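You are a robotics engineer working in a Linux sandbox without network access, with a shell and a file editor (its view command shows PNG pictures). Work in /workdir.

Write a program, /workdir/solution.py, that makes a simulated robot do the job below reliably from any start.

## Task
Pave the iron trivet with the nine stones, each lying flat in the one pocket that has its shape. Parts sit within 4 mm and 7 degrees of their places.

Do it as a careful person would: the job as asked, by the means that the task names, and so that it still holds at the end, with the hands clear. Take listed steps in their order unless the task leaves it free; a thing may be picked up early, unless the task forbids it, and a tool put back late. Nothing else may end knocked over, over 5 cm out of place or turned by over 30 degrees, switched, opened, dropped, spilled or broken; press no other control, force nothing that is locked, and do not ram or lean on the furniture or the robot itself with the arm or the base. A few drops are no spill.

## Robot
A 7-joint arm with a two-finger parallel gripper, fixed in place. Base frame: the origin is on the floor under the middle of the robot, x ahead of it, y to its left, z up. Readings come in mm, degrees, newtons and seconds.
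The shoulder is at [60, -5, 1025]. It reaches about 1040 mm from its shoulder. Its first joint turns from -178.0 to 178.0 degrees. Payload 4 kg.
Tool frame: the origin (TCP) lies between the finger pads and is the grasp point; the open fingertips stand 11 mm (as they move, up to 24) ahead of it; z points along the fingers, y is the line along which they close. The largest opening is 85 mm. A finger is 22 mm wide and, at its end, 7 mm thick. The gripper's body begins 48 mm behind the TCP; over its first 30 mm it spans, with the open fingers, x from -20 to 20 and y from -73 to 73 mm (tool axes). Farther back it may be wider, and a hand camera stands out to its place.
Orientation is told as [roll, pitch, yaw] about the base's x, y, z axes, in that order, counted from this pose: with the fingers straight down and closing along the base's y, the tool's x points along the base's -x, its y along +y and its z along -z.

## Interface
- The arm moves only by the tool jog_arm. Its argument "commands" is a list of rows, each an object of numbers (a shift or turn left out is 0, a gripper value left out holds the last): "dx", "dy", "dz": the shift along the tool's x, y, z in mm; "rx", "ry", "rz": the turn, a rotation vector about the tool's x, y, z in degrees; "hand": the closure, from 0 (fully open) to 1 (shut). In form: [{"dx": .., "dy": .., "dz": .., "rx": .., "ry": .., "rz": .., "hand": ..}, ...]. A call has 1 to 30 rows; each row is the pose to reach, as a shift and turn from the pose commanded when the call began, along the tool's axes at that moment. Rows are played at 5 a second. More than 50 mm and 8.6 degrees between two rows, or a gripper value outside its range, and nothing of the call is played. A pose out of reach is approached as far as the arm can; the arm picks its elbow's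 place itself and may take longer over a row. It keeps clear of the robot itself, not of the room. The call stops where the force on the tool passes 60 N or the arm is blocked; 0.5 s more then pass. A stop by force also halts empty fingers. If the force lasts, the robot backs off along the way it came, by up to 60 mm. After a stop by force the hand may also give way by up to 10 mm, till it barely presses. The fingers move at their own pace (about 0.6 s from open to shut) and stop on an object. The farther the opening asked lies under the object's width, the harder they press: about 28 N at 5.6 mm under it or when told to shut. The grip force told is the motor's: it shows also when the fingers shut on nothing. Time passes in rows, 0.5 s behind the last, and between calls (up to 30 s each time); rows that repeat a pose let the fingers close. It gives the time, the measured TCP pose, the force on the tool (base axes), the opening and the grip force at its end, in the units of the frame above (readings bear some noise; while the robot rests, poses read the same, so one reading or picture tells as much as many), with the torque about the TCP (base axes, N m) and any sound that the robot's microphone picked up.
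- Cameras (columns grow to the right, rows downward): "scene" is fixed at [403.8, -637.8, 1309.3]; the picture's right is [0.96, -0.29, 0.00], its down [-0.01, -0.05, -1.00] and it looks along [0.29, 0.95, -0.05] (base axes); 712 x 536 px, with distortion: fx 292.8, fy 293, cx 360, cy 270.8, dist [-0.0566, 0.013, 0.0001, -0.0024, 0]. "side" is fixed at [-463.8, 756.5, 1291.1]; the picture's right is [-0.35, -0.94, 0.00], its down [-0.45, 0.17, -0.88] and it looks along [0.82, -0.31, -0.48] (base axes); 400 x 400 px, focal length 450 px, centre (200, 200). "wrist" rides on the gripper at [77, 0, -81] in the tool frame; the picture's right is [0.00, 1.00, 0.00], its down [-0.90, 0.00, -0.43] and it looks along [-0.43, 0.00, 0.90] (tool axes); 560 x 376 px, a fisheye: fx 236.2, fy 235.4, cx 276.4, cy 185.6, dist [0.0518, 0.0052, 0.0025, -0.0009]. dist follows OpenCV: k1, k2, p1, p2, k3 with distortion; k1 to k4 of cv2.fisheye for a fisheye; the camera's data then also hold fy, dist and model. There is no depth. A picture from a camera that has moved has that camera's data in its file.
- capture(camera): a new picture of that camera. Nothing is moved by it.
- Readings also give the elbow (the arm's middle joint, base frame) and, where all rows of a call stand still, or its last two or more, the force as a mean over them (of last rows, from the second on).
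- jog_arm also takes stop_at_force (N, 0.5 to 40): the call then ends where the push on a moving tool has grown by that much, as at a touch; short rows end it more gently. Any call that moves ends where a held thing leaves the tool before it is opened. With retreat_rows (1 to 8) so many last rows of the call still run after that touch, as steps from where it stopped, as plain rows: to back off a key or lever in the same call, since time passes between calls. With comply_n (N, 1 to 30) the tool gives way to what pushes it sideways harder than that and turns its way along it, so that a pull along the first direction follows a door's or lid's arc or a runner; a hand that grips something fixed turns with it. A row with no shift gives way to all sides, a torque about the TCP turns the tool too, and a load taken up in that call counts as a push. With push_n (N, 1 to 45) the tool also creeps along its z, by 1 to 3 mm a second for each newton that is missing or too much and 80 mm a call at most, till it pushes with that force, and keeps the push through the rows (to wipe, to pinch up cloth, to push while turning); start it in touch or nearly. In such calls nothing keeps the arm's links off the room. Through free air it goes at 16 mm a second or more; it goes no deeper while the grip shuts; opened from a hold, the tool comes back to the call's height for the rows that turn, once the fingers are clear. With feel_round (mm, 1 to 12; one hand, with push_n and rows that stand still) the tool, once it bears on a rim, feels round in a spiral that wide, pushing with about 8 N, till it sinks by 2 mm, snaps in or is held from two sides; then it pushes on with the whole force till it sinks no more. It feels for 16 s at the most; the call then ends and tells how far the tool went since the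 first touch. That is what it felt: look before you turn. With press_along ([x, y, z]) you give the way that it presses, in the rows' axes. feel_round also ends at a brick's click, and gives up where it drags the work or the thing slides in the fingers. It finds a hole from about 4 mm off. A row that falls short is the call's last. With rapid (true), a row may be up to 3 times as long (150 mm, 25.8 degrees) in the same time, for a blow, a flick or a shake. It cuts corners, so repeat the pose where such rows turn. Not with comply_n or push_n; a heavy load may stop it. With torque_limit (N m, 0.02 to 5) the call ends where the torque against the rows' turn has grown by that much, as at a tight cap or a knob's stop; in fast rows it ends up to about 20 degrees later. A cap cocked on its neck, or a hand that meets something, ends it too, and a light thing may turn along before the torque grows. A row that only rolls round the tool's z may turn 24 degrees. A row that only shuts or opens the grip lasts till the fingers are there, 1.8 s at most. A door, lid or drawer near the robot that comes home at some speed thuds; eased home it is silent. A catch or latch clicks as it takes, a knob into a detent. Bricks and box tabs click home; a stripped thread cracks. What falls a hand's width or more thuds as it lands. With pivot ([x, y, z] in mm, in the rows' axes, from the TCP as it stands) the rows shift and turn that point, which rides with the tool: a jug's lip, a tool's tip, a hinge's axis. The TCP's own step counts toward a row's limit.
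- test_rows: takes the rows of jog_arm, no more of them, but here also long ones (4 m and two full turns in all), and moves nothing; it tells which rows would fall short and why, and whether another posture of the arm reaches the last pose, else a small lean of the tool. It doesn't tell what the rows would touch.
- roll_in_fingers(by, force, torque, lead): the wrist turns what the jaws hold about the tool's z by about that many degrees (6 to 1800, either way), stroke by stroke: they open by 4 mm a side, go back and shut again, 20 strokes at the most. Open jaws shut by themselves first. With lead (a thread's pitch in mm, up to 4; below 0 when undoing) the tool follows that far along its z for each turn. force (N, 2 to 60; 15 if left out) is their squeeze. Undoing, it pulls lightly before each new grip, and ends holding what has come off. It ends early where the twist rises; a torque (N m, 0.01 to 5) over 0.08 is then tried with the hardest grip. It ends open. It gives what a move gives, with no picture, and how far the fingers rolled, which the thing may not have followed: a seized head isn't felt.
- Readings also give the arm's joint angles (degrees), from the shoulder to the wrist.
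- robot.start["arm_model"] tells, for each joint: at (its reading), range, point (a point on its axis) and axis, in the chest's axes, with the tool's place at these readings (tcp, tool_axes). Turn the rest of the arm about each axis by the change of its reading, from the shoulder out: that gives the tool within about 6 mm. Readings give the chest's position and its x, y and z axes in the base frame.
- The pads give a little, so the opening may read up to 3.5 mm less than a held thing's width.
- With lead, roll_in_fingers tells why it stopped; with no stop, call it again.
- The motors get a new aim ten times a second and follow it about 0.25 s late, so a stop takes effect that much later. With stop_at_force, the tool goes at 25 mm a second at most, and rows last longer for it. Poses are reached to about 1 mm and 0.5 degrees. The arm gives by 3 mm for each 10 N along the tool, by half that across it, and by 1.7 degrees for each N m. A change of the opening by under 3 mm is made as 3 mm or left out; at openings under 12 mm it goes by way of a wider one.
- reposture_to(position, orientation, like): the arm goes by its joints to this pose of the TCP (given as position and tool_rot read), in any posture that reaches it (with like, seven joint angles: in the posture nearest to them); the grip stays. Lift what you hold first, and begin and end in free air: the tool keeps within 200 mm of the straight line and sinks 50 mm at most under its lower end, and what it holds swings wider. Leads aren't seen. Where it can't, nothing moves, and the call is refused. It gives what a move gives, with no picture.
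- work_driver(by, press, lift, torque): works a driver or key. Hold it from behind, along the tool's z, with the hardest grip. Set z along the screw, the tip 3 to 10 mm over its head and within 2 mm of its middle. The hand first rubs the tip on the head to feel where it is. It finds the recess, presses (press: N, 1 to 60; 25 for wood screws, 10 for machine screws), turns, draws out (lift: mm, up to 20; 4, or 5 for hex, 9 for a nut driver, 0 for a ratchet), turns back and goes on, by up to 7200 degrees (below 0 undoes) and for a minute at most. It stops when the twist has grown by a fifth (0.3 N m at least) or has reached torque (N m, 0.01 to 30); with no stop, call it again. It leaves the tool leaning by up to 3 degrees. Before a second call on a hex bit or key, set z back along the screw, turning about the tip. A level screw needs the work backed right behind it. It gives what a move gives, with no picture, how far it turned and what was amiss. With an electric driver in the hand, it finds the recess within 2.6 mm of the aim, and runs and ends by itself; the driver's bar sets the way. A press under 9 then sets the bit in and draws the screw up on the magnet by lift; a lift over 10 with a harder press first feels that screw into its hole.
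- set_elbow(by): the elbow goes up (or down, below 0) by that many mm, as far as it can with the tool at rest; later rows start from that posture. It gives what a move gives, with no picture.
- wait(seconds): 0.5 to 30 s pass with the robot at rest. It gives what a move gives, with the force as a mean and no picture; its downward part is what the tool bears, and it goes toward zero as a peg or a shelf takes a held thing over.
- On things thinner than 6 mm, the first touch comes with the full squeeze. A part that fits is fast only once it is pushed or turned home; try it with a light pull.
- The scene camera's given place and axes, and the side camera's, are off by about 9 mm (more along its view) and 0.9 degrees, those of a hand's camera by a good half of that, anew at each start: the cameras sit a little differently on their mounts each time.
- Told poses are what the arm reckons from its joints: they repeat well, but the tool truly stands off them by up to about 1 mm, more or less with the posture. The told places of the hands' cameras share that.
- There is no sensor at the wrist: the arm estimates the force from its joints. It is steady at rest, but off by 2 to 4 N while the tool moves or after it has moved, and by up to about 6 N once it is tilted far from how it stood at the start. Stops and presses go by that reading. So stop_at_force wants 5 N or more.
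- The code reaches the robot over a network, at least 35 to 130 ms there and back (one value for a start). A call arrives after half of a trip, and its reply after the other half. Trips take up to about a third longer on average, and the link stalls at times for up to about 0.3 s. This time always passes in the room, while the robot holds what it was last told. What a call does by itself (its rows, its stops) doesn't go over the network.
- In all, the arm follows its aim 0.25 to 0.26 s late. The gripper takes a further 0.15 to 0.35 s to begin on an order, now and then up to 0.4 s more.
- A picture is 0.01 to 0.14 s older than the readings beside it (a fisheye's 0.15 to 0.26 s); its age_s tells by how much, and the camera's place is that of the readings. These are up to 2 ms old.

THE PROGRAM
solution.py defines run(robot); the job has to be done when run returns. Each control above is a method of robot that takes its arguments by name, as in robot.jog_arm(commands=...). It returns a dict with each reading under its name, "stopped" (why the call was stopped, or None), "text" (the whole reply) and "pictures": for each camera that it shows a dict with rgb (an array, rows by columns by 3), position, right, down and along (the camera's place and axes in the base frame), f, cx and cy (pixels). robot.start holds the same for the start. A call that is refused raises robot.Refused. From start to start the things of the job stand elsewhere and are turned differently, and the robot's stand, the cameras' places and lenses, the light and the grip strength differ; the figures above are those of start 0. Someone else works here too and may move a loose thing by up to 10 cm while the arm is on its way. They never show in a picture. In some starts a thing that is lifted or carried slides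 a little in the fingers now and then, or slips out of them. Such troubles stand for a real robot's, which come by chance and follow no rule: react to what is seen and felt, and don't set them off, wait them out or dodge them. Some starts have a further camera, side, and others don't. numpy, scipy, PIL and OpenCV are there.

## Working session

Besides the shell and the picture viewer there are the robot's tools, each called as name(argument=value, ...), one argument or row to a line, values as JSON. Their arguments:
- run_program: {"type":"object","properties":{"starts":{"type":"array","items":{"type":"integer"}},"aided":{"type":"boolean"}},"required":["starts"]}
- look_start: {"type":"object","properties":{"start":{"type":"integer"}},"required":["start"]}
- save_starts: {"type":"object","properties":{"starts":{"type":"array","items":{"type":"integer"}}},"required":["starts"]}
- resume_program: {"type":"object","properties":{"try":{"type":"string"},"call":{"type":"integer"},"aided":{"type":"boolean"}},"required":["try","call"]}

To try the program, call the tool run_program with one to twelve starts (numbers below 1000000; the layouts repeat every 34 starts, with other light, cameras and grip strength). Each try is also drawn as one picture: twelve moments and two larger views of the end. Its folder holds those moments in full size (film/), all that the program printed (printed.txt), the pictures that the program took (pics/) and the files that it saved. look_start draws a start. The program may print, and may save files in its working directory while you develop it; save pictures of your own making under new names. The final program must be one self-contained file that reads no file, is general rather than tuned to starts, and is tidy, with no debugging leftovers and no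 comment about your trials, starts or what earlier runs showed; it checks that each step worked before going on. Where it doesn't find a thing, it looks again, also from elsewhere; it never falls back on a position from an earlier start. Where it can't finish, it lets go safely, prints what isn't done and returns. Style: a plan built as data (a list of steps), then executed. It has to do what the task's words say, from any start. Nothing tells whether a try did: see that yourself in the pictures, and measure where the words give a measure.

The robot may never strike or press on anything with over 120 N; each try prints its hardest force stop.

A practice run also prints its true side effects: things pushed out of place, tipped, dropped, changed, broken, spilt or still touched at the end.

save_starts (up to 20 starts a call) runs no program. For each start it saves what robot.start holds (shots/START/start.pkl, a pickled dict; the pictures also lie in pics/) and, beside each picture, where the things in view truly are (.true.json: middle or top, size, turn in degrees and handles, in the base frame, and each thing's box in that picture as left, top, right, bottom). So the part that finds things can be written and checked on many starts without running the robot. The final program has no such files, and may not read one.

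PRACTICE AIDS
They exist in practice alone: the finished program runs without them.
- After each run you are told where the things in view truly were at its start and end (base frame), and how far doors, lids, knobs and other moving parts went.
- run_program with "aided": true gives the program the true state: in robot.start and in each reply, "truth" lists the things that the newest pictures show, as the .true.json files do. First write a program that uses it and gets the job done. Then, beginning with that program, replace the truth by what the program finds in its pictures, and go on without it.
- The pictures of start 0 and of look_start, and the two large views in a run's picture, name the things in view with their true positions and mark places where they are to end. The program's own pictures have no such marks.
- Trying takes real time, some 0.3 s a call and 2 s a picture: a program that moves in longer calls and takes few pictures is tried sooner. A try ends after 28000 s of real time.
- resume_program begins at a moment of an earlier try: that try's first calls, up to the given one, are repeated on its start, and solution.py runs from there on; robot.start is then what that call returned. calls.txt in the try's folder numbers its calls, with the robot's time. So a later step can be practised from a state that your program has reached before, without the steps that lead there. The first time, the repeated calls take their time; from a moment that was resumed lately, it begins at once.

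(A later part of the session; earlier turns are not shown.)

```bash
cd /workdir/dev && cat build.sh && ./build.sh final && wc -l ../solution.py && sed -n 1,330p ../solution.py
```

```text
#!/bin/bash
cd /workdir/dev
if [ "$1" = final ]; then cat p1_parts.py p2_vision.py p3_arm.py p4_grips.py p5_job.py | grep -v '# DBG$' > ../solution.py
else cat p1_parts.py p2_vision.py p3_arm.py p4_grips.py p5_job.py p9_debug.py $1 > ../solution.py; fi
python3 -m py_compile ../solution.py && wc -l ../solution.py; rm -rf ../__pycache__
1573 ../solution.py
1573 ../solution.py
"""Pave the iron trivet: find the nine stones with the hand camera and seat each in its pocket.

Lengths are in mm, angles in degrees, and poses are 4 x 4 matrices in the base frame.
"""
import itertools
from collections import namedtuple

import cv2
import numpy as np
from scipy import fft
from scipy.spatial.transform import Rotation

# ---------------------------------------------------------------------------- the parts

# The trivet's drawing, seen from above, about the middle of its top face.
TRIVET_OUTLINE = [(99, -77.7), (99, 77.7), (77.7, 99), (-77.7, 99),
                  (-99, 77.7), (-99, -77.7), (-77.7, -99), (77.7, -99)]
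POCKETS = {
    "grey corner": [(-72.6, 87.2), (-87.2, 72.6), (-87.2, 22.0), (-36.6, 43.7), (-51.3, 87.2)],
    "brown shield": [(-38.9, 87.2), (-24.6, 43.9), (-10.3, 31.3), (16.8, 32.7), (19.8, 35.4), (11.6, 87.2)],
    "beige corner": [(23.2, 87.2), (30.4, 39.4), (87.2, 39.8), (87.2, 72.6), (72.6, 87.2)],
    "brown wedge": [(-87.2, 9.3), (-87.2, -2.8), (-49.0, -18.9), (-19.9, 24.5), (-30.5, 33.9)],
    "beige centre": [(-9.0, 19.8), (-39.6, -26.1), (-32.7, -36.3), (14.6, -41.0), (20.2, -32.8), (14.2, 20.9)],
    "grey block": [(27.5, 27.7), (25.0, 25.3), (31.0, -27.7), (87.2, -17.2), (87.2, 28.2)],
    "beige long": [(-87.2, -15.5), (-87.2, -72.6), (-72.6, -87.2), (-58.1, -87.2), (-42.6, -42.6), (-50.5, -30.8)],
    "grey trapezium": [(-32.0, -48.1), (-45.4, -87.2), (24.7, -87.2), (13.3, -52.5)],
    "brown corner": [(29.6, -39.7), (23.8, -48.2), (37.0, -87.2), (72.6, -87.2), (87.2, -72.6), (87.2, -29.0)],
}
TRIVET_HEIGHT = 18.0
POCKET_DEPTH = 9.0
STONE_HEIGHT = 20.0
PLAY = 1.3              # between a stone and each wall of its pocket
TRAY_FLOOR = 5.0        # over the table

# ---------------------------------------------------------------------------- geometry


def pose_of(position=(0, 0, 0), turn=(0, 0, 0)):
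    """The pose with this position and rotation vector."""
    pose = np.eye(4)
    pose[:3, :3] = cv2.Rodrigues(np.radians(np.asarray(turn, float)))[0]
    pose[:3, 3] = position
    return pose


def inverse(pose):
    return np.linalg.inv(pose)


def apply(pose, points):
    return np.asarray(points, float) @ pose[:3, :3].T + pose[:3, 3]


def turn_of(pose):
    return Rotation.from_matrix(pose[:3, :3]).as_rotvec(degrees=True)


def raised(pose, by):
    return pose_of((0, 0, by)) @ pose


def bearing(vector):
    return np.degrees(np.arctan2(vector[1], vector[0]))


def wrap(angle):
    return (angle + 180) % 360 - 180


def unit(vectors):
    return vectors / np.maximum(np.linalg.norm(vectors, axis=-1, keepdims=True), 1e-9)


def tilt_of(pose):
    return np.degrees(np.arccos(np.clip(pose[2, 2], -1, 1)))


def levelled(pose):
    """The same pose without its tilt."""
    return pose_of(pose[:3, 3], (0, 0, bearing(pose[:3, 0])))


def outward_normals(polygon):
    along = unit(np.roll(polygon, -1, 0) - polygon)
    return np.column_stack([along[:, 1], -along[:, 0]])


def inset(polygon, by):
    normals = outward_normals(polygon)
    offsets = (normals * polygon).sum(1) - by
    return np.array([np.linalg.solve(normals[[i - 1, i]], offsets[[i - 1, i]]) for i in range(len(polygon))])


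def centroid(polygon):
    following = np.roll(polygon, -1, 0)
    weights = polygon[:, 0] * following[:, 1] - polygon[:, 1] * following[:, 0]
    return weights @ (polygon + following) / (3 * weights.sum())


def outline_samples(polygon, spacing, margin=1.2):
    """Points along a polygon's sides with each side's direction and outward normal, all in 3D."""
    rows = []
    for start, end, normal in zip(polygon, np.roll(polygon, -1, 0), outward_normals(polygon)):
        length = np.linalg.norm(end - start)
        if length > 2 * margin + 1:
            along = (end - start) / length
            for s in np.linspace(margin, length - margin, max(2, int(length / spacing))):
                rows.append([(*(start + s * along), 0), (*along, 0), (*normal, 0)])
    return np.array(rows).transpose(1, 0, 2)


class Prism:
    """An upright convex prism whose top face lies at z = 0."""

    def __init__(self, polygon, height):
        self.polygon = np.array(polygon, float)
        self.height = height
        self.normals = outward_normals(self.polygon)
        self.offsets = (self.normals * self.polygon).sum(1)
        self.top = np.column_stack([self.polygon, np.zeros(len(self.polygon))])
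        self.bottom = self.top - (0, 0, height)
        self.skin = np.vstack([np.linspace(corners, np.roll(corners, -1, 0), 5).reshape(-1, 3)
                               for corners in (self.top, self.bottom)])

    def distance(self, pose, points):
        """How far the points are outside the prism at least; below zero inside it."""
        local = apply(inverse(pose), points)
        sides = (local[..., :2] @ self.normals.T - self.offsets).max(-1)
        return np.maximum(sides, np.maximum(local[..., 2], -self.height - local[..., 2]))


# Sample points on a part's edges. "wall" is the normal of the upright face at the edge and "across" leads to that
# face's other edge. "kind" tells how the edge shows: see Picture.edges.
Wire = namedtuple("Wire", "points along wall across kind")
TOP, FOOT, CORNER, RIM, BORDER = range(5)


def wire_of(*runs):
    return Wire(*(np.concatenate(column) for column in zip(*runs)))


def edge_run(polygon, spacing, kind, z, across):
    points, along, normal = outline_samples(np.array(polygon, float), spacing)
    count = len(points)
    return (points + (0, 0, z), along, -normal if kind == RIM else normal,
            np.tile((0, 0, across), (count, 1)), np.full(count, kind))


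def corner_run(prism, count):
    """The edges between a prism's walls. Here "across" leads straight in from the edge's other wall."""
    walls = np.column_stack([prism.normals, np.zeros(len(prism.normals))])
    points = np.linspace(prism.top - (0, 0, 1.5), prism.bottom + (0, 0, 1.5), count).reshape(-1, 3)
    return (points, np.tile((0, 0, 1), (len(points), 1)), np.tile(walls, (count, 1)),
            np.tile(-prism.height * np.roll(walls, 1, 0), (count, 1)), np.full(len(points), CORNER))


UPRIGHT = pose_of((0, 0, STONE_HEIGHT))
UPSIDE_DOWN = pose_of(turn=(180, 0, 0))


def middle_of(pose):
    """The middle of a stone that has this pose."""
    return apply(pose, (0, 0, -STONE_HEIGHT / 2))


class Stone(Prism):
    """A stone, in a frame at the middle of its top face that has the trivet's axes once it is seated.

    Its rests are UPRIGHT, UPSIDE_DOWN and those in "standing": its poses on a ground, seen from the point under it.
    """

    def __init__(self, name):
        self.name = name
        self.pocket = np.array(POCKETS[name], float)
        outline = inset(self.pocket, PLAY)
        middle = centroid(outline)
        super().__init__(outline - middle, STONE_HEIGHT)
        self.seat = pose_of((*middle, STONE_HEIGHT - POCKET_DEPTH))
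        self.wire, self.wire_from_below = (
            wire_of(edge_run(self.polygon, 1.5, TOP, near, far - near),
                    edge_run(self.polygon, 3, FOOT, far, near - far))
            for near, far in ((0, -STONE_HEIGHT), (-STONE_HEIGHT, 0)))
        self.standing = []
        for side, (normal, offset) in enumerate(zip(self.normals, self.offsets)):
            rest = pose_of((0, -STONE_HEIGHT / 2, offset), (90, 0, 0)) @ pose_of(turn=(0, 0, -90 - bearing(normal)))
            first, last = apply(rest, np.roll(self.top, -side, 0)[:2])[:, 0]
            if first < -1 and last > 1:
                self.standing.append(rest)

    def settled(self, pose):
        """The pose, turned so that the face which is nearest to the ground lies level."""
        downs = [pose[:3, :3] @ -rest[2, :3] for rest in (UPRIGHT, UPSIDE_DOWN, *self.standing)]
        down = min(downs, key=lambda direction: direction[2])
        turn = unit(np.cross(down, (0, 0, -1))) * np.degrees(np.arccos(np.clip(-down[2], -1, 1)))
        return pose_of(pose[:3, 3], turn) @ pose_of(-pose[:3, 3]) @ pose

    def heights(self, pose):
        return apply(pose, self.skin)[:, 2]


STONES = [Stone(name) for name in POCKETS]
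TRIVET = Prism(TRIVET_OUTLINE, TRIVET_HEIGHT)


def trivet_wire(filled=()):
    """The trivet's border and the rims of its empty pockets."""
    return wire_of(edge_run(TRIVET_OUTLINE, 2.5, BORDER, 0, -TRIVET_HEIGHT),
                   *(edge_run(stone.pocket, 2.5, RIM, 0, -POCKET_DEPTH) for stone in STONES if stone not in filled))


# ---------------------------------------------------------------------------- the hand

FULL_OPENING = 85.0
FINGER_HALF_WIDTH = 11.0
FINGER_THICKNESS = 7.0
CAMERA_ON_TOOL = np.array([77.0, 0.0, -81.0])
TOOL_DOWN = np.diag([-1.0, 1.0, -1.0, 1.0])


def tip_length(opening):
    """How far the fingertips stand ahead of the TCP; they swing on 57 mm links."""
    return np.sqrt(57.15 ** 2 - (opening / 2 - 4.9) ** 2) - 32.6


def box_points(x, y, z, counts=(4, 2, 4)):
    grid = np.meshgrid(*(np.linspace(*span, count) for span, count in zip((x, y, z), counts)))
    return np.stack(grid, -1).reshape(-1, 3)


def hand_shapes(opening):
    """Convex clouds of points, in the tool frame, that cover the fingers, and the hand's body behind them."""
    half, tip = opening / 2, tip_length(opening)
    finger = box_points((-FINGER_HALF_WIDTH, FINGER_HALF_WIDTH), (half - 0.5, half + FINGER_THICKNESS + 1),
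                        (tip - 40, tip))
    knuckle = np.vstack([box_points((-8, 8), (half + 5, half + 12), (tip - 36, tip - 10)),
                         box_points((-18, 18), (half + 1, half + 24), (tip - 56, tip - 40))])
    links = np.vstack([box_points((-20, 20), (half + 1, half + 31), (tip - 52, tip - 46)),
                       box_points((-20, 20), (5, 60), (-85, -75))])
    palm = box_points((-32, 32), (-45, 45), (-85, -58), (3, 5, 2))
    mirror = (1, -1, 1)
    return [finger, finger * mirror], [knuckle, knuckle * mirror, links, links * mirror, palm]


def finger_points(opening):
    """Points on the two fingers' ends, in the tool frame."""
    tip = tip_length(opening)
    finger = box_points((-FINGER_HALF_WIDTH, FINGER_HALF_WIDTH), (opening / 2, opening / 2 + FINGER_THICKNESS),
                        (tip - 12, tip), (9, 2, 4))
    return np.vstack([finger, finger * (1, -1, 1)])


def hand_points(opening):
    """Points on the fingers' ends, and on the parts farther back that come low when the hand leans."""
    body = np.vstack(hand_shapes(opening)[1])
    camera = CAMERA_ON_TOOL + box_points((-15, 15), (-20, 20), (-25, 5), (2, 3, 2))
    return np.vstack([finger_points(opening), body[body[:, 2] < tip_length(opening) - 30], camera])


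def told_pose(reading):
    pose = np.eye(4)
    pose[:3, :3] = Rotation.from_euler("xyz", reading["tool_rot"], degrees=True).as_matrix()
    pose = pose @ TOOL_DOWN
    pose[:3, 3] = reading["position"]
    return pose


# ---------------------------------------------------------------------------- seeing

COLOUR_GAIN = 3.0       # a stone may differ from the wood under it in hue alone

Edges = namedtuple("Edges", "points pixels normals weights offsets")
Fit = namedtuple("Fit", "pose score seen")


def edge_field(image, mask, blur):
    """Each pixel's edge as the two parts of a complex number: up to 1 long, with twice the direction across it."""
    dx, dy = (cv2.Sobel(image, cv2.CV_32F, *order) / 4 for order in ((1, 0), (0, 1)))
    field = ((dx + 1j * dy) ** 2).mean(2)
    field *= cv2.erode(mask, np.ones((3, 3))) / (np.abs(field) + 5.0 ** 2)
    return cv2.GaussianBlur(np.dstack([field.real, field.imag]).astype(np.float32), (0, 0), blur)


def facing_sides(wire, eyes):
    """Whether an eye in the part's frame sees the wall at each wire point, and the flat face more than edge-on."""
    sight = unit(eyes[..., None, :] - wire.points)
    return (sight * wire.wall).sum(-1) > 0, (sight * unit(wire.across)).sum(-1) < -0.15


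class Picture:
    """A picture of the hand's fisheye camera. "mount" corrects the camera's told pose."""

    def __init__(self, data, reading, mount):
        self.data = data
        self.tool = told_pose(reading)
        self.told = np.eye(4)
        self.told[:3, :3] = Rotation.from_matrix(
            np.column_stack([data["right"], data["down"], data["along"]])).as_matrix()
        self.told[:3, 3] = data["position"]
        self.camera = self.told @ mount
        self.opening = reading["opening"]
        rgb = cv2.GaussianBlur(data["rgb"].astype(np.float32), (0, 0), 0.6)
        grey = rgb.mean(2, keepdims=True)
        self.image = grey + COLOUR_GAIN * (rgb - grey)
        lit = (rgb.max(2) > 12).astype(np.uint8)
        self.in_lens = np.zeros_like(lit)
        cv2.fillConvexPoly(self.in_lens, cv2.convexHull(cv2.findNonZero(cv2.erode(lit, np.ones((3, 3))))), 1)
        self.in_lens = cv2.erode(self.in_lens, np.ones((7, 7)), borderValue=0)
        fingers, body = ([apply(self.tool, shape) for shape in shapes] for shapes in hand_shapes(reading["opening"]))
        self.between_fingers = self.without(body, self.in_lens)
        self.clear = self.without(fingers, self.between_fingers)

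    def project(self, points):
        local = (points - self.camera[:3, 3]) @ self.camera[:3, :3]
        radius = np.maximum(np.hypot(local[..., 0], local[..., 1]), 1e-9)
        angle = np.minimum(np.arctan2(radius, local[..., 2]), 1.5)
        scale = angle * np.polyval([*self.data["dist"][::-1], 1], angle ** 2) / radius
        return np.stack([self.data["f"] * scale * local[..., 0] + self.data["cx"],
                         self.data["fy"] * scale * local[..., 1] + self.data["cy"]], -1)

    def without(self, clouds, mask=None):
        """The mask of usable pixels, less what these convex clouds of points cover."""
        covered = np.zeros_like(self.in_lens)
        for cloud in clouds:
            cv2.fillConvexPoly(covered, cv2.convexHull(np.round(self.project(cloud)).astype(np.int32)), 1)
        return (self.clear if mask is None else mask) * (1 - cv2.dilate(covered, np.ones((7, 7))))

    @staticmethod
    def sample(image, pixels, interpolation=cv2.INTER_LINEAR):
        return cv2.remap(image, pixels.astype(np.float32), None, interpolation)
```

```bash
cd /workdir && sed -n 330,760p solution.py
```

```text
    def usable(self, points, mask):
        return self.sample(mask, self.project(points)[None], cv2.INTER_NEAREST)[0] > 0

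    def edges(self, wire, pose, reach, mask):
        """Searches up to "reach" pixels to both sides of each visible wire point for the edge in the picture.

        A stone's TOP and FOOT edges show where a face beside them does, and a CORNER on its silhouette. Of a wall seen
        nearly edge-on, either edge may be the one that shows. The trivet's BORDER counts where its wall is hidden.
        A pocket's RIM and the BORDER are darker on their inner side.
        """
        facing, face_shows = facing_sides(wire, apply(inverse(pose), self.camera[:3, 3]))
        outward = np.where(wire.kind[:, None] == RIM, -wire.wall, wire.wall)
        pixels, ahead, other, outside = self.project(
            apply(pose, [wire.points + shift for shift in (0, 0.2 * wire.along, wire.across, 0.2 * outward)]))
        along = unit(ahead - pixels)
        normals = along[:, ::-1] * (1, -1)
        normals *= np.sign(((outside - pixels) * normals).sum(1, keepdims=True))
        thin_wall = facing & (np.abs(((other - pixels) * normals).sum(1)) < 3)
        keep = self.sample(mask, pixels[None], cv2.INTER_NEAREST)[0] > 0
        on_stone = face_shows | (facing & ~thin_wall)
        keep &= np.choose(wire.kind, [on_stone, on_stone, facing != face_shows, ~thin_wall, ~facing])
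        if keep.sum() < 8:
            return None
        wire, pixels, other, along, normals, thin_wall = (
            Wire(*(column[keep] for column in wire)), *(a[keep] for a in (pixels, other, along, normals, thin_wall)))
        half_wall = ((other - pixels) * normals).sum(1) * (thin_wall & (wire.kind < CORNER)) / 2

        steps = np.arange(-reach - 3, reach + 3.1, 0.5)
        line = pixels[:, None] + normals[:, None] * (half_wall[:, None] + steps)[..., None]
        profile = sum(self.sample(self.image, line + shift * along[:, None]) for shift in (-1.2, 0, 1.2)) / 3
        change = profile[:, 3:] - profile[:, :-3]
        steps = (steps[3:] + steps[:-3]) / 2
        strength = np.where(wire.kind[:, None] >= RIM, np.maximum(change.mean(2), 0) * 2,
                            np.sqrt((change ** 2).mean(2)))
        inner = strength[:, 1:-1]
        distance = np.abs(np.abs(steps[1:-1]) - np.abs(half_wall[:, None]))
        peaks = (inner >= strength[:, :-2]) & (inner > strength[:, 2:]) & (distance < reach + 0.3)
        appeal = peaks * inner / (inner + 12) * np.exp(-0.5 * (distance / reach) ** 2)
        best, rows = appeal.argmax(1) + 1, np.arange(len(pixels))
        before, peak, after = (strength[rows, best + i] for i in (-1, 0, 1))
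        found = steps[best] + 0.25 * np.clip((after - before) / np.maximum(2 * peak - before - after, 1e-6), -1, 1)
        at_other = found * half_wall > 0
        weights = peaks.any(1) * peak ** 2 / (peak ** 2 + 4.0 ** 2) * np.where(thin_wall, 0.8, 1)
        return Edges(wire.points + wire.across * at_other[:, None], pixels + normals * (half_wall + found)[:, None],
                     normals, weights, found + np.where(at_other, -half_wall, half_wall))

    def misses(self, edges, pose):
        """How many pixels each measured edge lies off its wire point."""
        return ((self.project(apply(pose, edges.points)) - edges.pixels) * edges.normals).sum(1)

    def top_view(self, plane, half, step, mask):
        """The edge field in a square of a plane, as seen from above."""
        ticks = np.arange(-half, half + step / 2, step / 2)
        grid = np.stack([*np.meshgrid(ticks, ticks), np.zeros((len(ticks),) * 2)], -1)
        pixels = self.project(apply(plane, grid))
        flat = cv2.GaussianBlur(self.sample(self.image, pixels), (0, 0), 1.0)
        return edge_field(flat, self.sample(mask, pixels, cv2.INTER_NEAREST), 1.2)[::2, ::2] @ (1, 1j)


def robust_step(misses_at, weights, start, spread, tolerance):
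    """Improves the parameters, which are expected at zero within "spread", by reweighted least squares."""
    base = misses_at(start)
    slopes = np.column_stack([(misses_at(start + 0.01 * axis) - base) / 0.01 for axis in np.eye(len(start))])
    stiffness = np.diag((tolerance / np.asarray(spread, float)) ** 2)
    change = np.zeros(len(start))
    for _ in range(5):
        trust = weights / (1 + ((base + slopes @ change) / tolerance) ** 2) ** 1.5
        weighted = slopes.T * trust
        change = -np.linalg.solve(weighted @ slopes + stiffness, weighted @ base + stiffness @ start)
    return start + change


def agreement(edges):
    """The share of the visible wire that lies on an edge in the picture."""
    return float(np.mean(edges.weights * np.exp(-0.5 * (edges.offsets / 0.9) ** 2)))


# How far a fitted pose may stray from its guess: three shifts and three turns.
FLAT = (10, 10, 0.01, 0.01, 0.01, 10)
FLAT_ANY_HEIGHT = (10, 10, 10, 0.01, 0.01, 10)
FREE = (10, 10, 10, 10, 10, 10)


def fit_wire(views, wire, guess, spread, reaches=(6, 4, 3, 2, 2), frame=None):
    """Fits a part's pose to its edges in one or more (picture, mask) views.

    "spread" counts along and about the axes of "frame", or else along and about the base's axes at the part.
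    """
    frame = pose_of(guess[:3, 3]) if frame is None else frame
    in_frame = inverse(frame) @ guess

    def moved(change):
        return frame @ pose_of(change[:3], change[3:]) @ in_frame

    def measure(change, reach):
        found = [(picture, picture.edges(wire, moved(change), reach, mask)) for picture, mask in views]
        return [(picture, edges) for picture, edges in found if edges is not None]

    change = np.zeros(6)
    for reach in reaches:
        found = measure(change, reach)
        if not found:
            return Fit(guess, 0.0, 0.0)
        change = robust_step(lambda c: np.concatenate([picture.misses(edges, moved(c)) for picture, edges in found]),
                             np.concatenate([edges.weights for _, edges in found]), change, spread, reach / 3)
    found = measure(change, 2)
    counts = [len(edges.points) for _, edges in found]
    if not found:
        return Fit(guess, 0.0, 0.0)
    return Fit(moved(change), np.average([agreement(edges) for _, edges in found], weights=counts),
               max(counts) / np.count_nonzero(np.isin(wire.kind, (TOP, RIM, BORDER))))


def match_outlines(picture, wire, plane, half, step, turn_step, count, mask):
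    """The "count" poses in a square of the plane at which the wire's top edges match the picture best."""
    field = picture.top_view(plane, half, step, mask)
    size = len(field)
    shape = (fft.next_fast_len(size + int(np.abs(wire.points).max() / step)),) * 2
    spectrum = fft.fft2(field.astype(np.complex64), shape)
    on_top = wire.kind != FOOT
    points = (wire.points[on_top] @ (1, 1j, 0)) / step
    directions = (wire.wall[on_top] @ (1, 1j, 0)) ** 2 / len(points)
    peaks = []
    for angle in np.arange(0, 360, turn_step):
        turn = np.exp(1j * np.radians(angle))
        template = np.zeros(shape, np.complex64)
        cells = tuple(np.round(part).astype(int) for part in ((points * turn).imag, (points * turn).real))
        np.add.at(template, cells, directions * turn ** 2)
        scores = fft.ifft2(spectrum * np.conj(fft.fft2(template))).real[:size, :size].copy()
        for _ in range(2):
            _, value, _, (column, row) = cv2.minMaxLoc(scores)
            peaks.append((value, column * step - half, row * step - half, angle))
            cv2.circle(scores, (column, row), int(20 / step), 0, -1)
    chosen = []
    for peak in sorted(peaks, reverse=True):
        if len(chosen) < count and all(np.hypot(peak[1] - x, peak[2] - y) > 5 or abs(wrap(peak[3] - angle)) > 15
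                                       for _, x, y, angle in chosen):
            chosen.append(peak)
    return [plane @ pose_of((x, y, 0), (0, 0, angle)) for _, x, y, angle in chosen]


def match_standing(pictures, stone, ground, half, count):
    """The "count" poses in a square of the ground at which the stone, standing on a side, matches the pictures best."""
    fields = [(picture, edge_field(picture.image, picture.clear, 1.8)) for picture in pictures]
    spots = ground + box_points((-half, half), (-half, half), (0, 0), (half * 2 // 5 + 1, half * 2 // 5 + 1, 1))
    wire = wire_of([column[::6] for column in stone.wire], corner_run(stone, 3))
    peaks = []
    for rest, angle in itertools.product(stone.standing, range(0, 360, 9)):
        pose = pose_of(turn=(0, 0, angle)) @ rest
        scores = np.zeros(len(spots))
        for picture, field in fields:
            wall, face = facing_sides(wire, apply(inverse(pose), picture.camera[:3, 3] - spots))
            shows = np.where(wire.kind == CORNER, wall != face, wall | face)
            pixels, ahead = (picture.project(spots[:, None] + apply(pose, points))
                             for points in (wire.points, wire.points + wire.along))
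            across = unit(ahead - pixels) @ (1j, -1)
            matches = (picture.sample(field, pixels) @ (1, 1j) * np.conj(across) ** 2).real
            scores += (matches * shows).sum(1) / (shows.sum(1) + 10)
        peaks.append((scores.max(), pose_of(spots[scores.argmax()]) @ pose))
    return [pose for _, pose in sorted(peaks, key=lambda peak: -peak[0])[:count]]


def calibrate(sightings, wire):
    """Fits the camera's mount and the trivet's pose together to (picture, pose seen in it) from several sides.

    Returns them with how far the pictures then disagree, in mm.
    """
    seen = [(picture, fit_wire([(picture, picture.clear)], wire, pose, FREE, (3, 2, 2)).pose)
            for picture, pose in sightings]

    def unpack(change):
        return pose_of(change[:3], change[3:6]), levelled(seen[0][1]) @ pose_of(change[6:9], (0, 0, change[9]))

    def misses_at(change):
        mount, trivet = unpack(change)
        errors = [inverse(trivet) @ picture.told @ mount @ inverse(picture.camera) @ pose for picture, pose in seen]
        return np.concatenate([(*error[:3, 3], *turn_of(error) * (2, 2, 5)) for error in errors])

    change = np.zeros(10)
    for tolerance in (20, 5, 1.5, 1.5):
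        change = robust_step(misses_at, 1.0, change, (25, 25, 25, 3, 3, 3, 60, 60, 60, 15), tolerance)
    return (*unpack(change), np.percentile(np.abs(misses_at(change)), 80))


# ---------------------------------------------------------------------------- the arm

SHOULDER = np.array([60.0, 0.0, 1025.0])
UPPER_ARM, FOREARM, HAND_LENGTH = 421.0, 314.5, 309.5
STRETCH_LIMIT = 726.0   # from the shoulder to the wrist
BEND_LIMIT = 16.0       # a straighter wrist may flip over
ROLL_LIMIT = 160.0


def tool_pose(position, heading, lean=0.0, side_lean=0.0):
    """Fingers down and the camera towards "heading"; "lean" swings the fingertips that way."""
    return pose_of(position, (0, 0, heading - 180)) @ TOOL_DOWN @ pose_of(turn=(side_lean, lean, 0))


def drawn_up(tool, by):
    """The tool pose, shifted upwards as nearly as the fingers can slide along a thing between them."""
    return pose_of(by * unit((0, 0, 1) - tool[2, 1] * tool[:3, 1])) @ tool


def azimuth(point):
    return bearing(np.asarray(point)[:2] - SHOULDER[:2])


def distance_out(point):
    return np.linalg.norm(np.asarray(point)[:2] - SHOULDER[:2])


def toward(angle):
    return np.array([np.cos(np.radians(angle)), np.sin(np.radians(angle)), 0.0])


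def posture(tool):
    """The arm's stretch, the wrist's downward bend and the last joint's angle for a tool pose, with the elbow up."""
    to_wrist = tool[:3, 3] - HAND_LENGTH * tool[:3, 2] - SHOULDER
    stretch = np.linalg.norm(to_wrist)
    at_wrist = np.arccos(np.clip((stretch ** 2 + FOREARM ** 2 - UPPER_ARM ** 2) / (2 * stretch * FOREARM), -1, 1))
    pitch = np.arcsin(to_wrist[2] / stretch) - at_wrist
    out, up = toward(bearing(to_wrist)), np.array([0.0, 0.0, 1.0])
    forearm = np.cos(pitch) * out + np.sin(pitch) * up
    under = np.sin(pitch) * out - np.cos(pitch) * up
    bend = np.degrees(np.arctan2(tool[:3, 2] @ under, tool[:3, 2] @ forearm))
    hinge = np.cross(tool[:3, 2], forearm)
    return stretch, bend, np.degrees(np.arctan2(-hinge @ tool[:3, 0], hinge @ tool[:3, 1]))


def strain(*tools):
    """Zero where the arm takes all these poses with ease, one at its limits, and infinite beyond them."""
    worst = 0.0
    for tool in tools:
        stretch, bend, roll = posture(tool)
        worst = max(worst, 1 - (STRETCH_LIMIT - stretch) / 25, 1 - (bend - BEND_LIMIT) / 12, 1 - (112 - bend) / 8,
                    1 - (ROLL_LIMIT - abs(roll)) / 25)
    return worst if worst <= 1 else np.inf


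def within_reach(tool):
    """The pose, shifted towards or away from the robot as far as the arm needs."""
    tool = tool.copy()
    for _ in range(200):
        stretch, bend, _ = posture(tool)
        if stretch <= STRETCH_LIMIT and bend >= BEND_LIMIT:
            break
        tool[:3, 3] += toward(azimuth(tool[:3, 3])) * (-2 if stretch > STRETCH_LIMIT else 2)
    return tool


def sweep(start, goal):
    """The way between two poses, as a function of 0..1: round the robot, never rolling past the last joint's end."""
    def split(tool):
        side = azimuth(tool[:3, 3])
        heading, roll = bearing(tool[:3, 0]), posture(tool)[2]
        slant = turn_of(inverse(tool_pose((0, 0, 0), heading)) @ tool)
        return np.array([side, distance_out(tool[:3, 3]), tool[2, 3], roll + wrap(heading - side - roll), *slant])

    def at(share):
        side, out, height, twist, *slant = first + (last - first) * share
        position = (*(SHOULDER + out * toward(side))[:2], height)
        tool = tool_pose(position, side + twist) @ pose_of(turn=slant)
        return tool if share == 1 else within_reach(tool)

    first, last = split(start), split(goal)
    return at


def blend(start, goal, share):
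    difference = inverse(start) @ goal
    return start @ pose_of(difference[:3, 3] * share, turn_of(difference) * share)


def gap(first, second):
    """The distance and the angle between two poses."""
    difference = inverse(first) @ second
    return np.linalg.norm(difference[:3, 3]), np.linalg.norm(turn_of(difference))


def pace(way, step, turn_step=7.5):
    """Poses along a way, a row apart, that start and end gently."""
    shares = np.linspace(0, 1, 61)
    poses = [way(share) for share in shares]
    rows = np.cumsum([0] + [max(np.divide(gap(a, b), (step, turn_step))) + 1e-6 for a, b in zip(poses, poses[1:])])
    if rows[-1] < 1:
        return [poses[-1]]
    speeds = np.concatenate([[0.3, 0.7], np.ones(max(0, int(np.ceil(rows[-1])) - 2)), [0.7, 0.3]])
    marks = np.cumsum(speeds) / speeds.sum() * rows[-1]
    return [way(share) for share in np.interp(marks[:-1], rows, shares)] + [poses[-1]]


class Arm:
    """Moves the tool to absolute poses. The rows count from the commanded pose, which "aim" keeps track of."""

    def __init__(self, robot):
        self.robot = robot
        self.reading = robot.start
        self.aim = self.pose

    @property
    def pose(self):
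        return told_pose(self.reading)

    @property
    def opening(self):
        return self.reading["opening"]

    @property
    def gripping(self):
        return self.reading["grip_force"] > 5 and self.opening > 12

    def play(self, poses, opening=None, **options):
        """Runs through the poses; tells whether the tool came to the last one without a stop."""
        for first in range(0, len(poses), 20):
            part = poses[first:first + 20]
            rows = []
            for pose in part:
                step = inverse(self.aim) @ pose
                row = dict(zip(("dx", "dy", "dz", "rx", "ry", "rz"), map(float, (*step[:3, 3], *turn_of(step)))))
                if opening is not None:
                    row["hand"] = float(np.clip(1 - opening / FULL_OPENING, 0, 1))
                rows.append(row)
            self.reading = self.robot.jog_arm(commands=rows, **options)
            distance, angle = gap(part[-1], self.pose)
            if self.reading["stopped"] or distance > 6 or angle > 3:
                self.aim = self.pose
                return False
            self.aim = blend(part[-1], self.pose, 0.4 if distance < 2 else 0.9)
        return True

    def travel(self, goal, opening=None, step=40):
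        return self.play(pace(sweep(self.aim, goal), step) + [goal] * 2, opening)

    def line(self, goal, opening=None, step=15):
        start = self.aim
        return self.play(pace(lambda share: blend(start, goal, share), step, 5) + [goal] * 2, opening)

    def feel(self, goal, step, force=8):
        """Goes straight to the goal unless the tool touches something twice; tells how far it fell short."""
        for _ in range(2):
            count = max(1, int(np.ceil(max(np.divide(gap(self.aim, goal), (step, 3))))))
            self.play([blend(self.aim, goal, (i + 1) / count) for i in range(count)] + [goal] * 2, stop_at_force=force)
            if gap(self.pose, goal)[0] < 2.5:
                break
        return gap(self.pose, goal)[0]

    def set_fingers(self, opening):
        aim = self.aim
        self.play([aim] * 4, opening)
        self.aim = aim

    def in_posture(self):
        """Whether the elbow is up and the wrist unflipped, as the reach model assumes."""
        joints = self.reading["joint angles"]
        return joints[1] > -10 and abs(joints[2]) < 80 and abs(joints[4]) < 100 and joints[5] > 5

    def take_posture(self, goal):
        """Goes to a pose by the joints; tells whether the arm got there in its working posture."""
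        angles = Rotation.from_matrix((goal @ TOOL_DOWN)[:3, :3]).as_euler("xyz", degrees=True)
        like = [float(azimuth(goal[:3, 3])), 20, 0, 85, 0, 75, float(posture(goal)[2])]
        try:
            self.reading = self.robot.reposture_to(position=goal[:3, 3].tolist(), orientation=angles.tolist(),
                                                   like=like)
        except self.robot.Refused:
            return False
        self.aim = goal if gap(goal, self.pose)[0] < 2 else self.pose
        return self.in_posture()


# ---------------------------------------------------------------------------- grips

GRIP_DEPTH = 11.5       # of the fingertips under a stone's top: about as far as it stands over the ribs
LEANS = (0, 8, 15, 20, 25, 30, 37, 45)
RELEASE = 4.5           # how much wider than the stone the fingers open among its neighbours,
SET_FREE = 12.0         # and on a tray

# "hold" is the tool's pose in the stone's frame; "cost" grows as the grip gets less sure. With this grip the stone
# is set down in the given "rest", or let go "tipped" from it, so that it settles there.
Grip = namedtuple("Grip", "hold width cost rest tipped", defaults=(UPRIGHT, np.eye(4)))


def pinches(stone):
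    """Ways to pinch the outline, as (closing direction, place along the pads, cost).

    The pads bear on a side and the corner about opposite, or on two sides that are nearly parallel.
    """
    corners, following = stone.polygon, np.roll(stone.polygon, -1, 0)
    for i, normal in enumerate(stone.normals):
        along = np.array([-normal[1], normal[0]])
        corner = corners[np.argmin(corners @ normal)] @ along
        first, last = corners[i] @ along, following[i] @ along
        margin = min(corner - first, last - corner)
        if margin > -7 and abs(corner) < 17:
            place = (corner + np.clip(0.7 * corner, first + 4, last - 4)) / 2
            yield normal, place, (corner / 14) ** 2 + max(0, 6 - margin) / 3
        for j in range(i):
            wedge = np.degrees(np.arccos(-normal @ stone.normals[j]))
            if wedge < 20:
                closing = unit(normal - stone.normals[j])
                along = np.array([-closing[1], closing[0]])
                low = max(corners[i] @ along, following[j] @ along)
                high = min(following[i] @ along, corners[j] @ along)
                if high - low > 24:
                    place = np.clip(0, low + 12, high - 12)
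                    yield closing, place, (wedge / 9) ** 2 + (place / 14) ** 2


def grips_of(stone, leans=LEANS, depth=GRIP_DEPTH):
    """Every pinch from both sides and with every lean; the pads stay upright on the stone's walls."""
    border = np.linspace(stone.polygon, np.roll(stone.polygon, -1, 0), 100).reshape(-1, 2)
    pad = box_points((-FINGER_HALF_WIDTH, FINGER_HALF_WIDTH), (0, 0), (-15, 0), (23, 1, 16))
    grips = []
    for closing, place, cost in pinches(stone):
        along = np.array([-closing[1], closing[0]])
        for lean in leans:
            for side in (1, -1):
                slant = tool_pose((0, 0, 0), bearing(side * along), lean)
                points = apply(slant, pad)
                height = -depth - points[:, 2].min()
                touching = points[points[:, 2] + height < 0, :2] @ along
                shift = place - touching.mean()
                between = border[(border @ along > touching.min() + shift) & (border @ along < touching.max() + shift)]
                width, middle = np.ptp(between @ closing), ((between @ closing).max() + (between @ closing).min()) / 2
                tips = pose_of((*(shift * along + middle * closing), height)) @ slant
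                grips.append(Grip(tips @ pose_of((0, 0, -tip_length(width))), width, cost + (lean / 28) ** 2))
    return grips


def tipping(stone, towards, angle):
    """The turn that tips an upright stone in a direction, over its foremost foot."""
```

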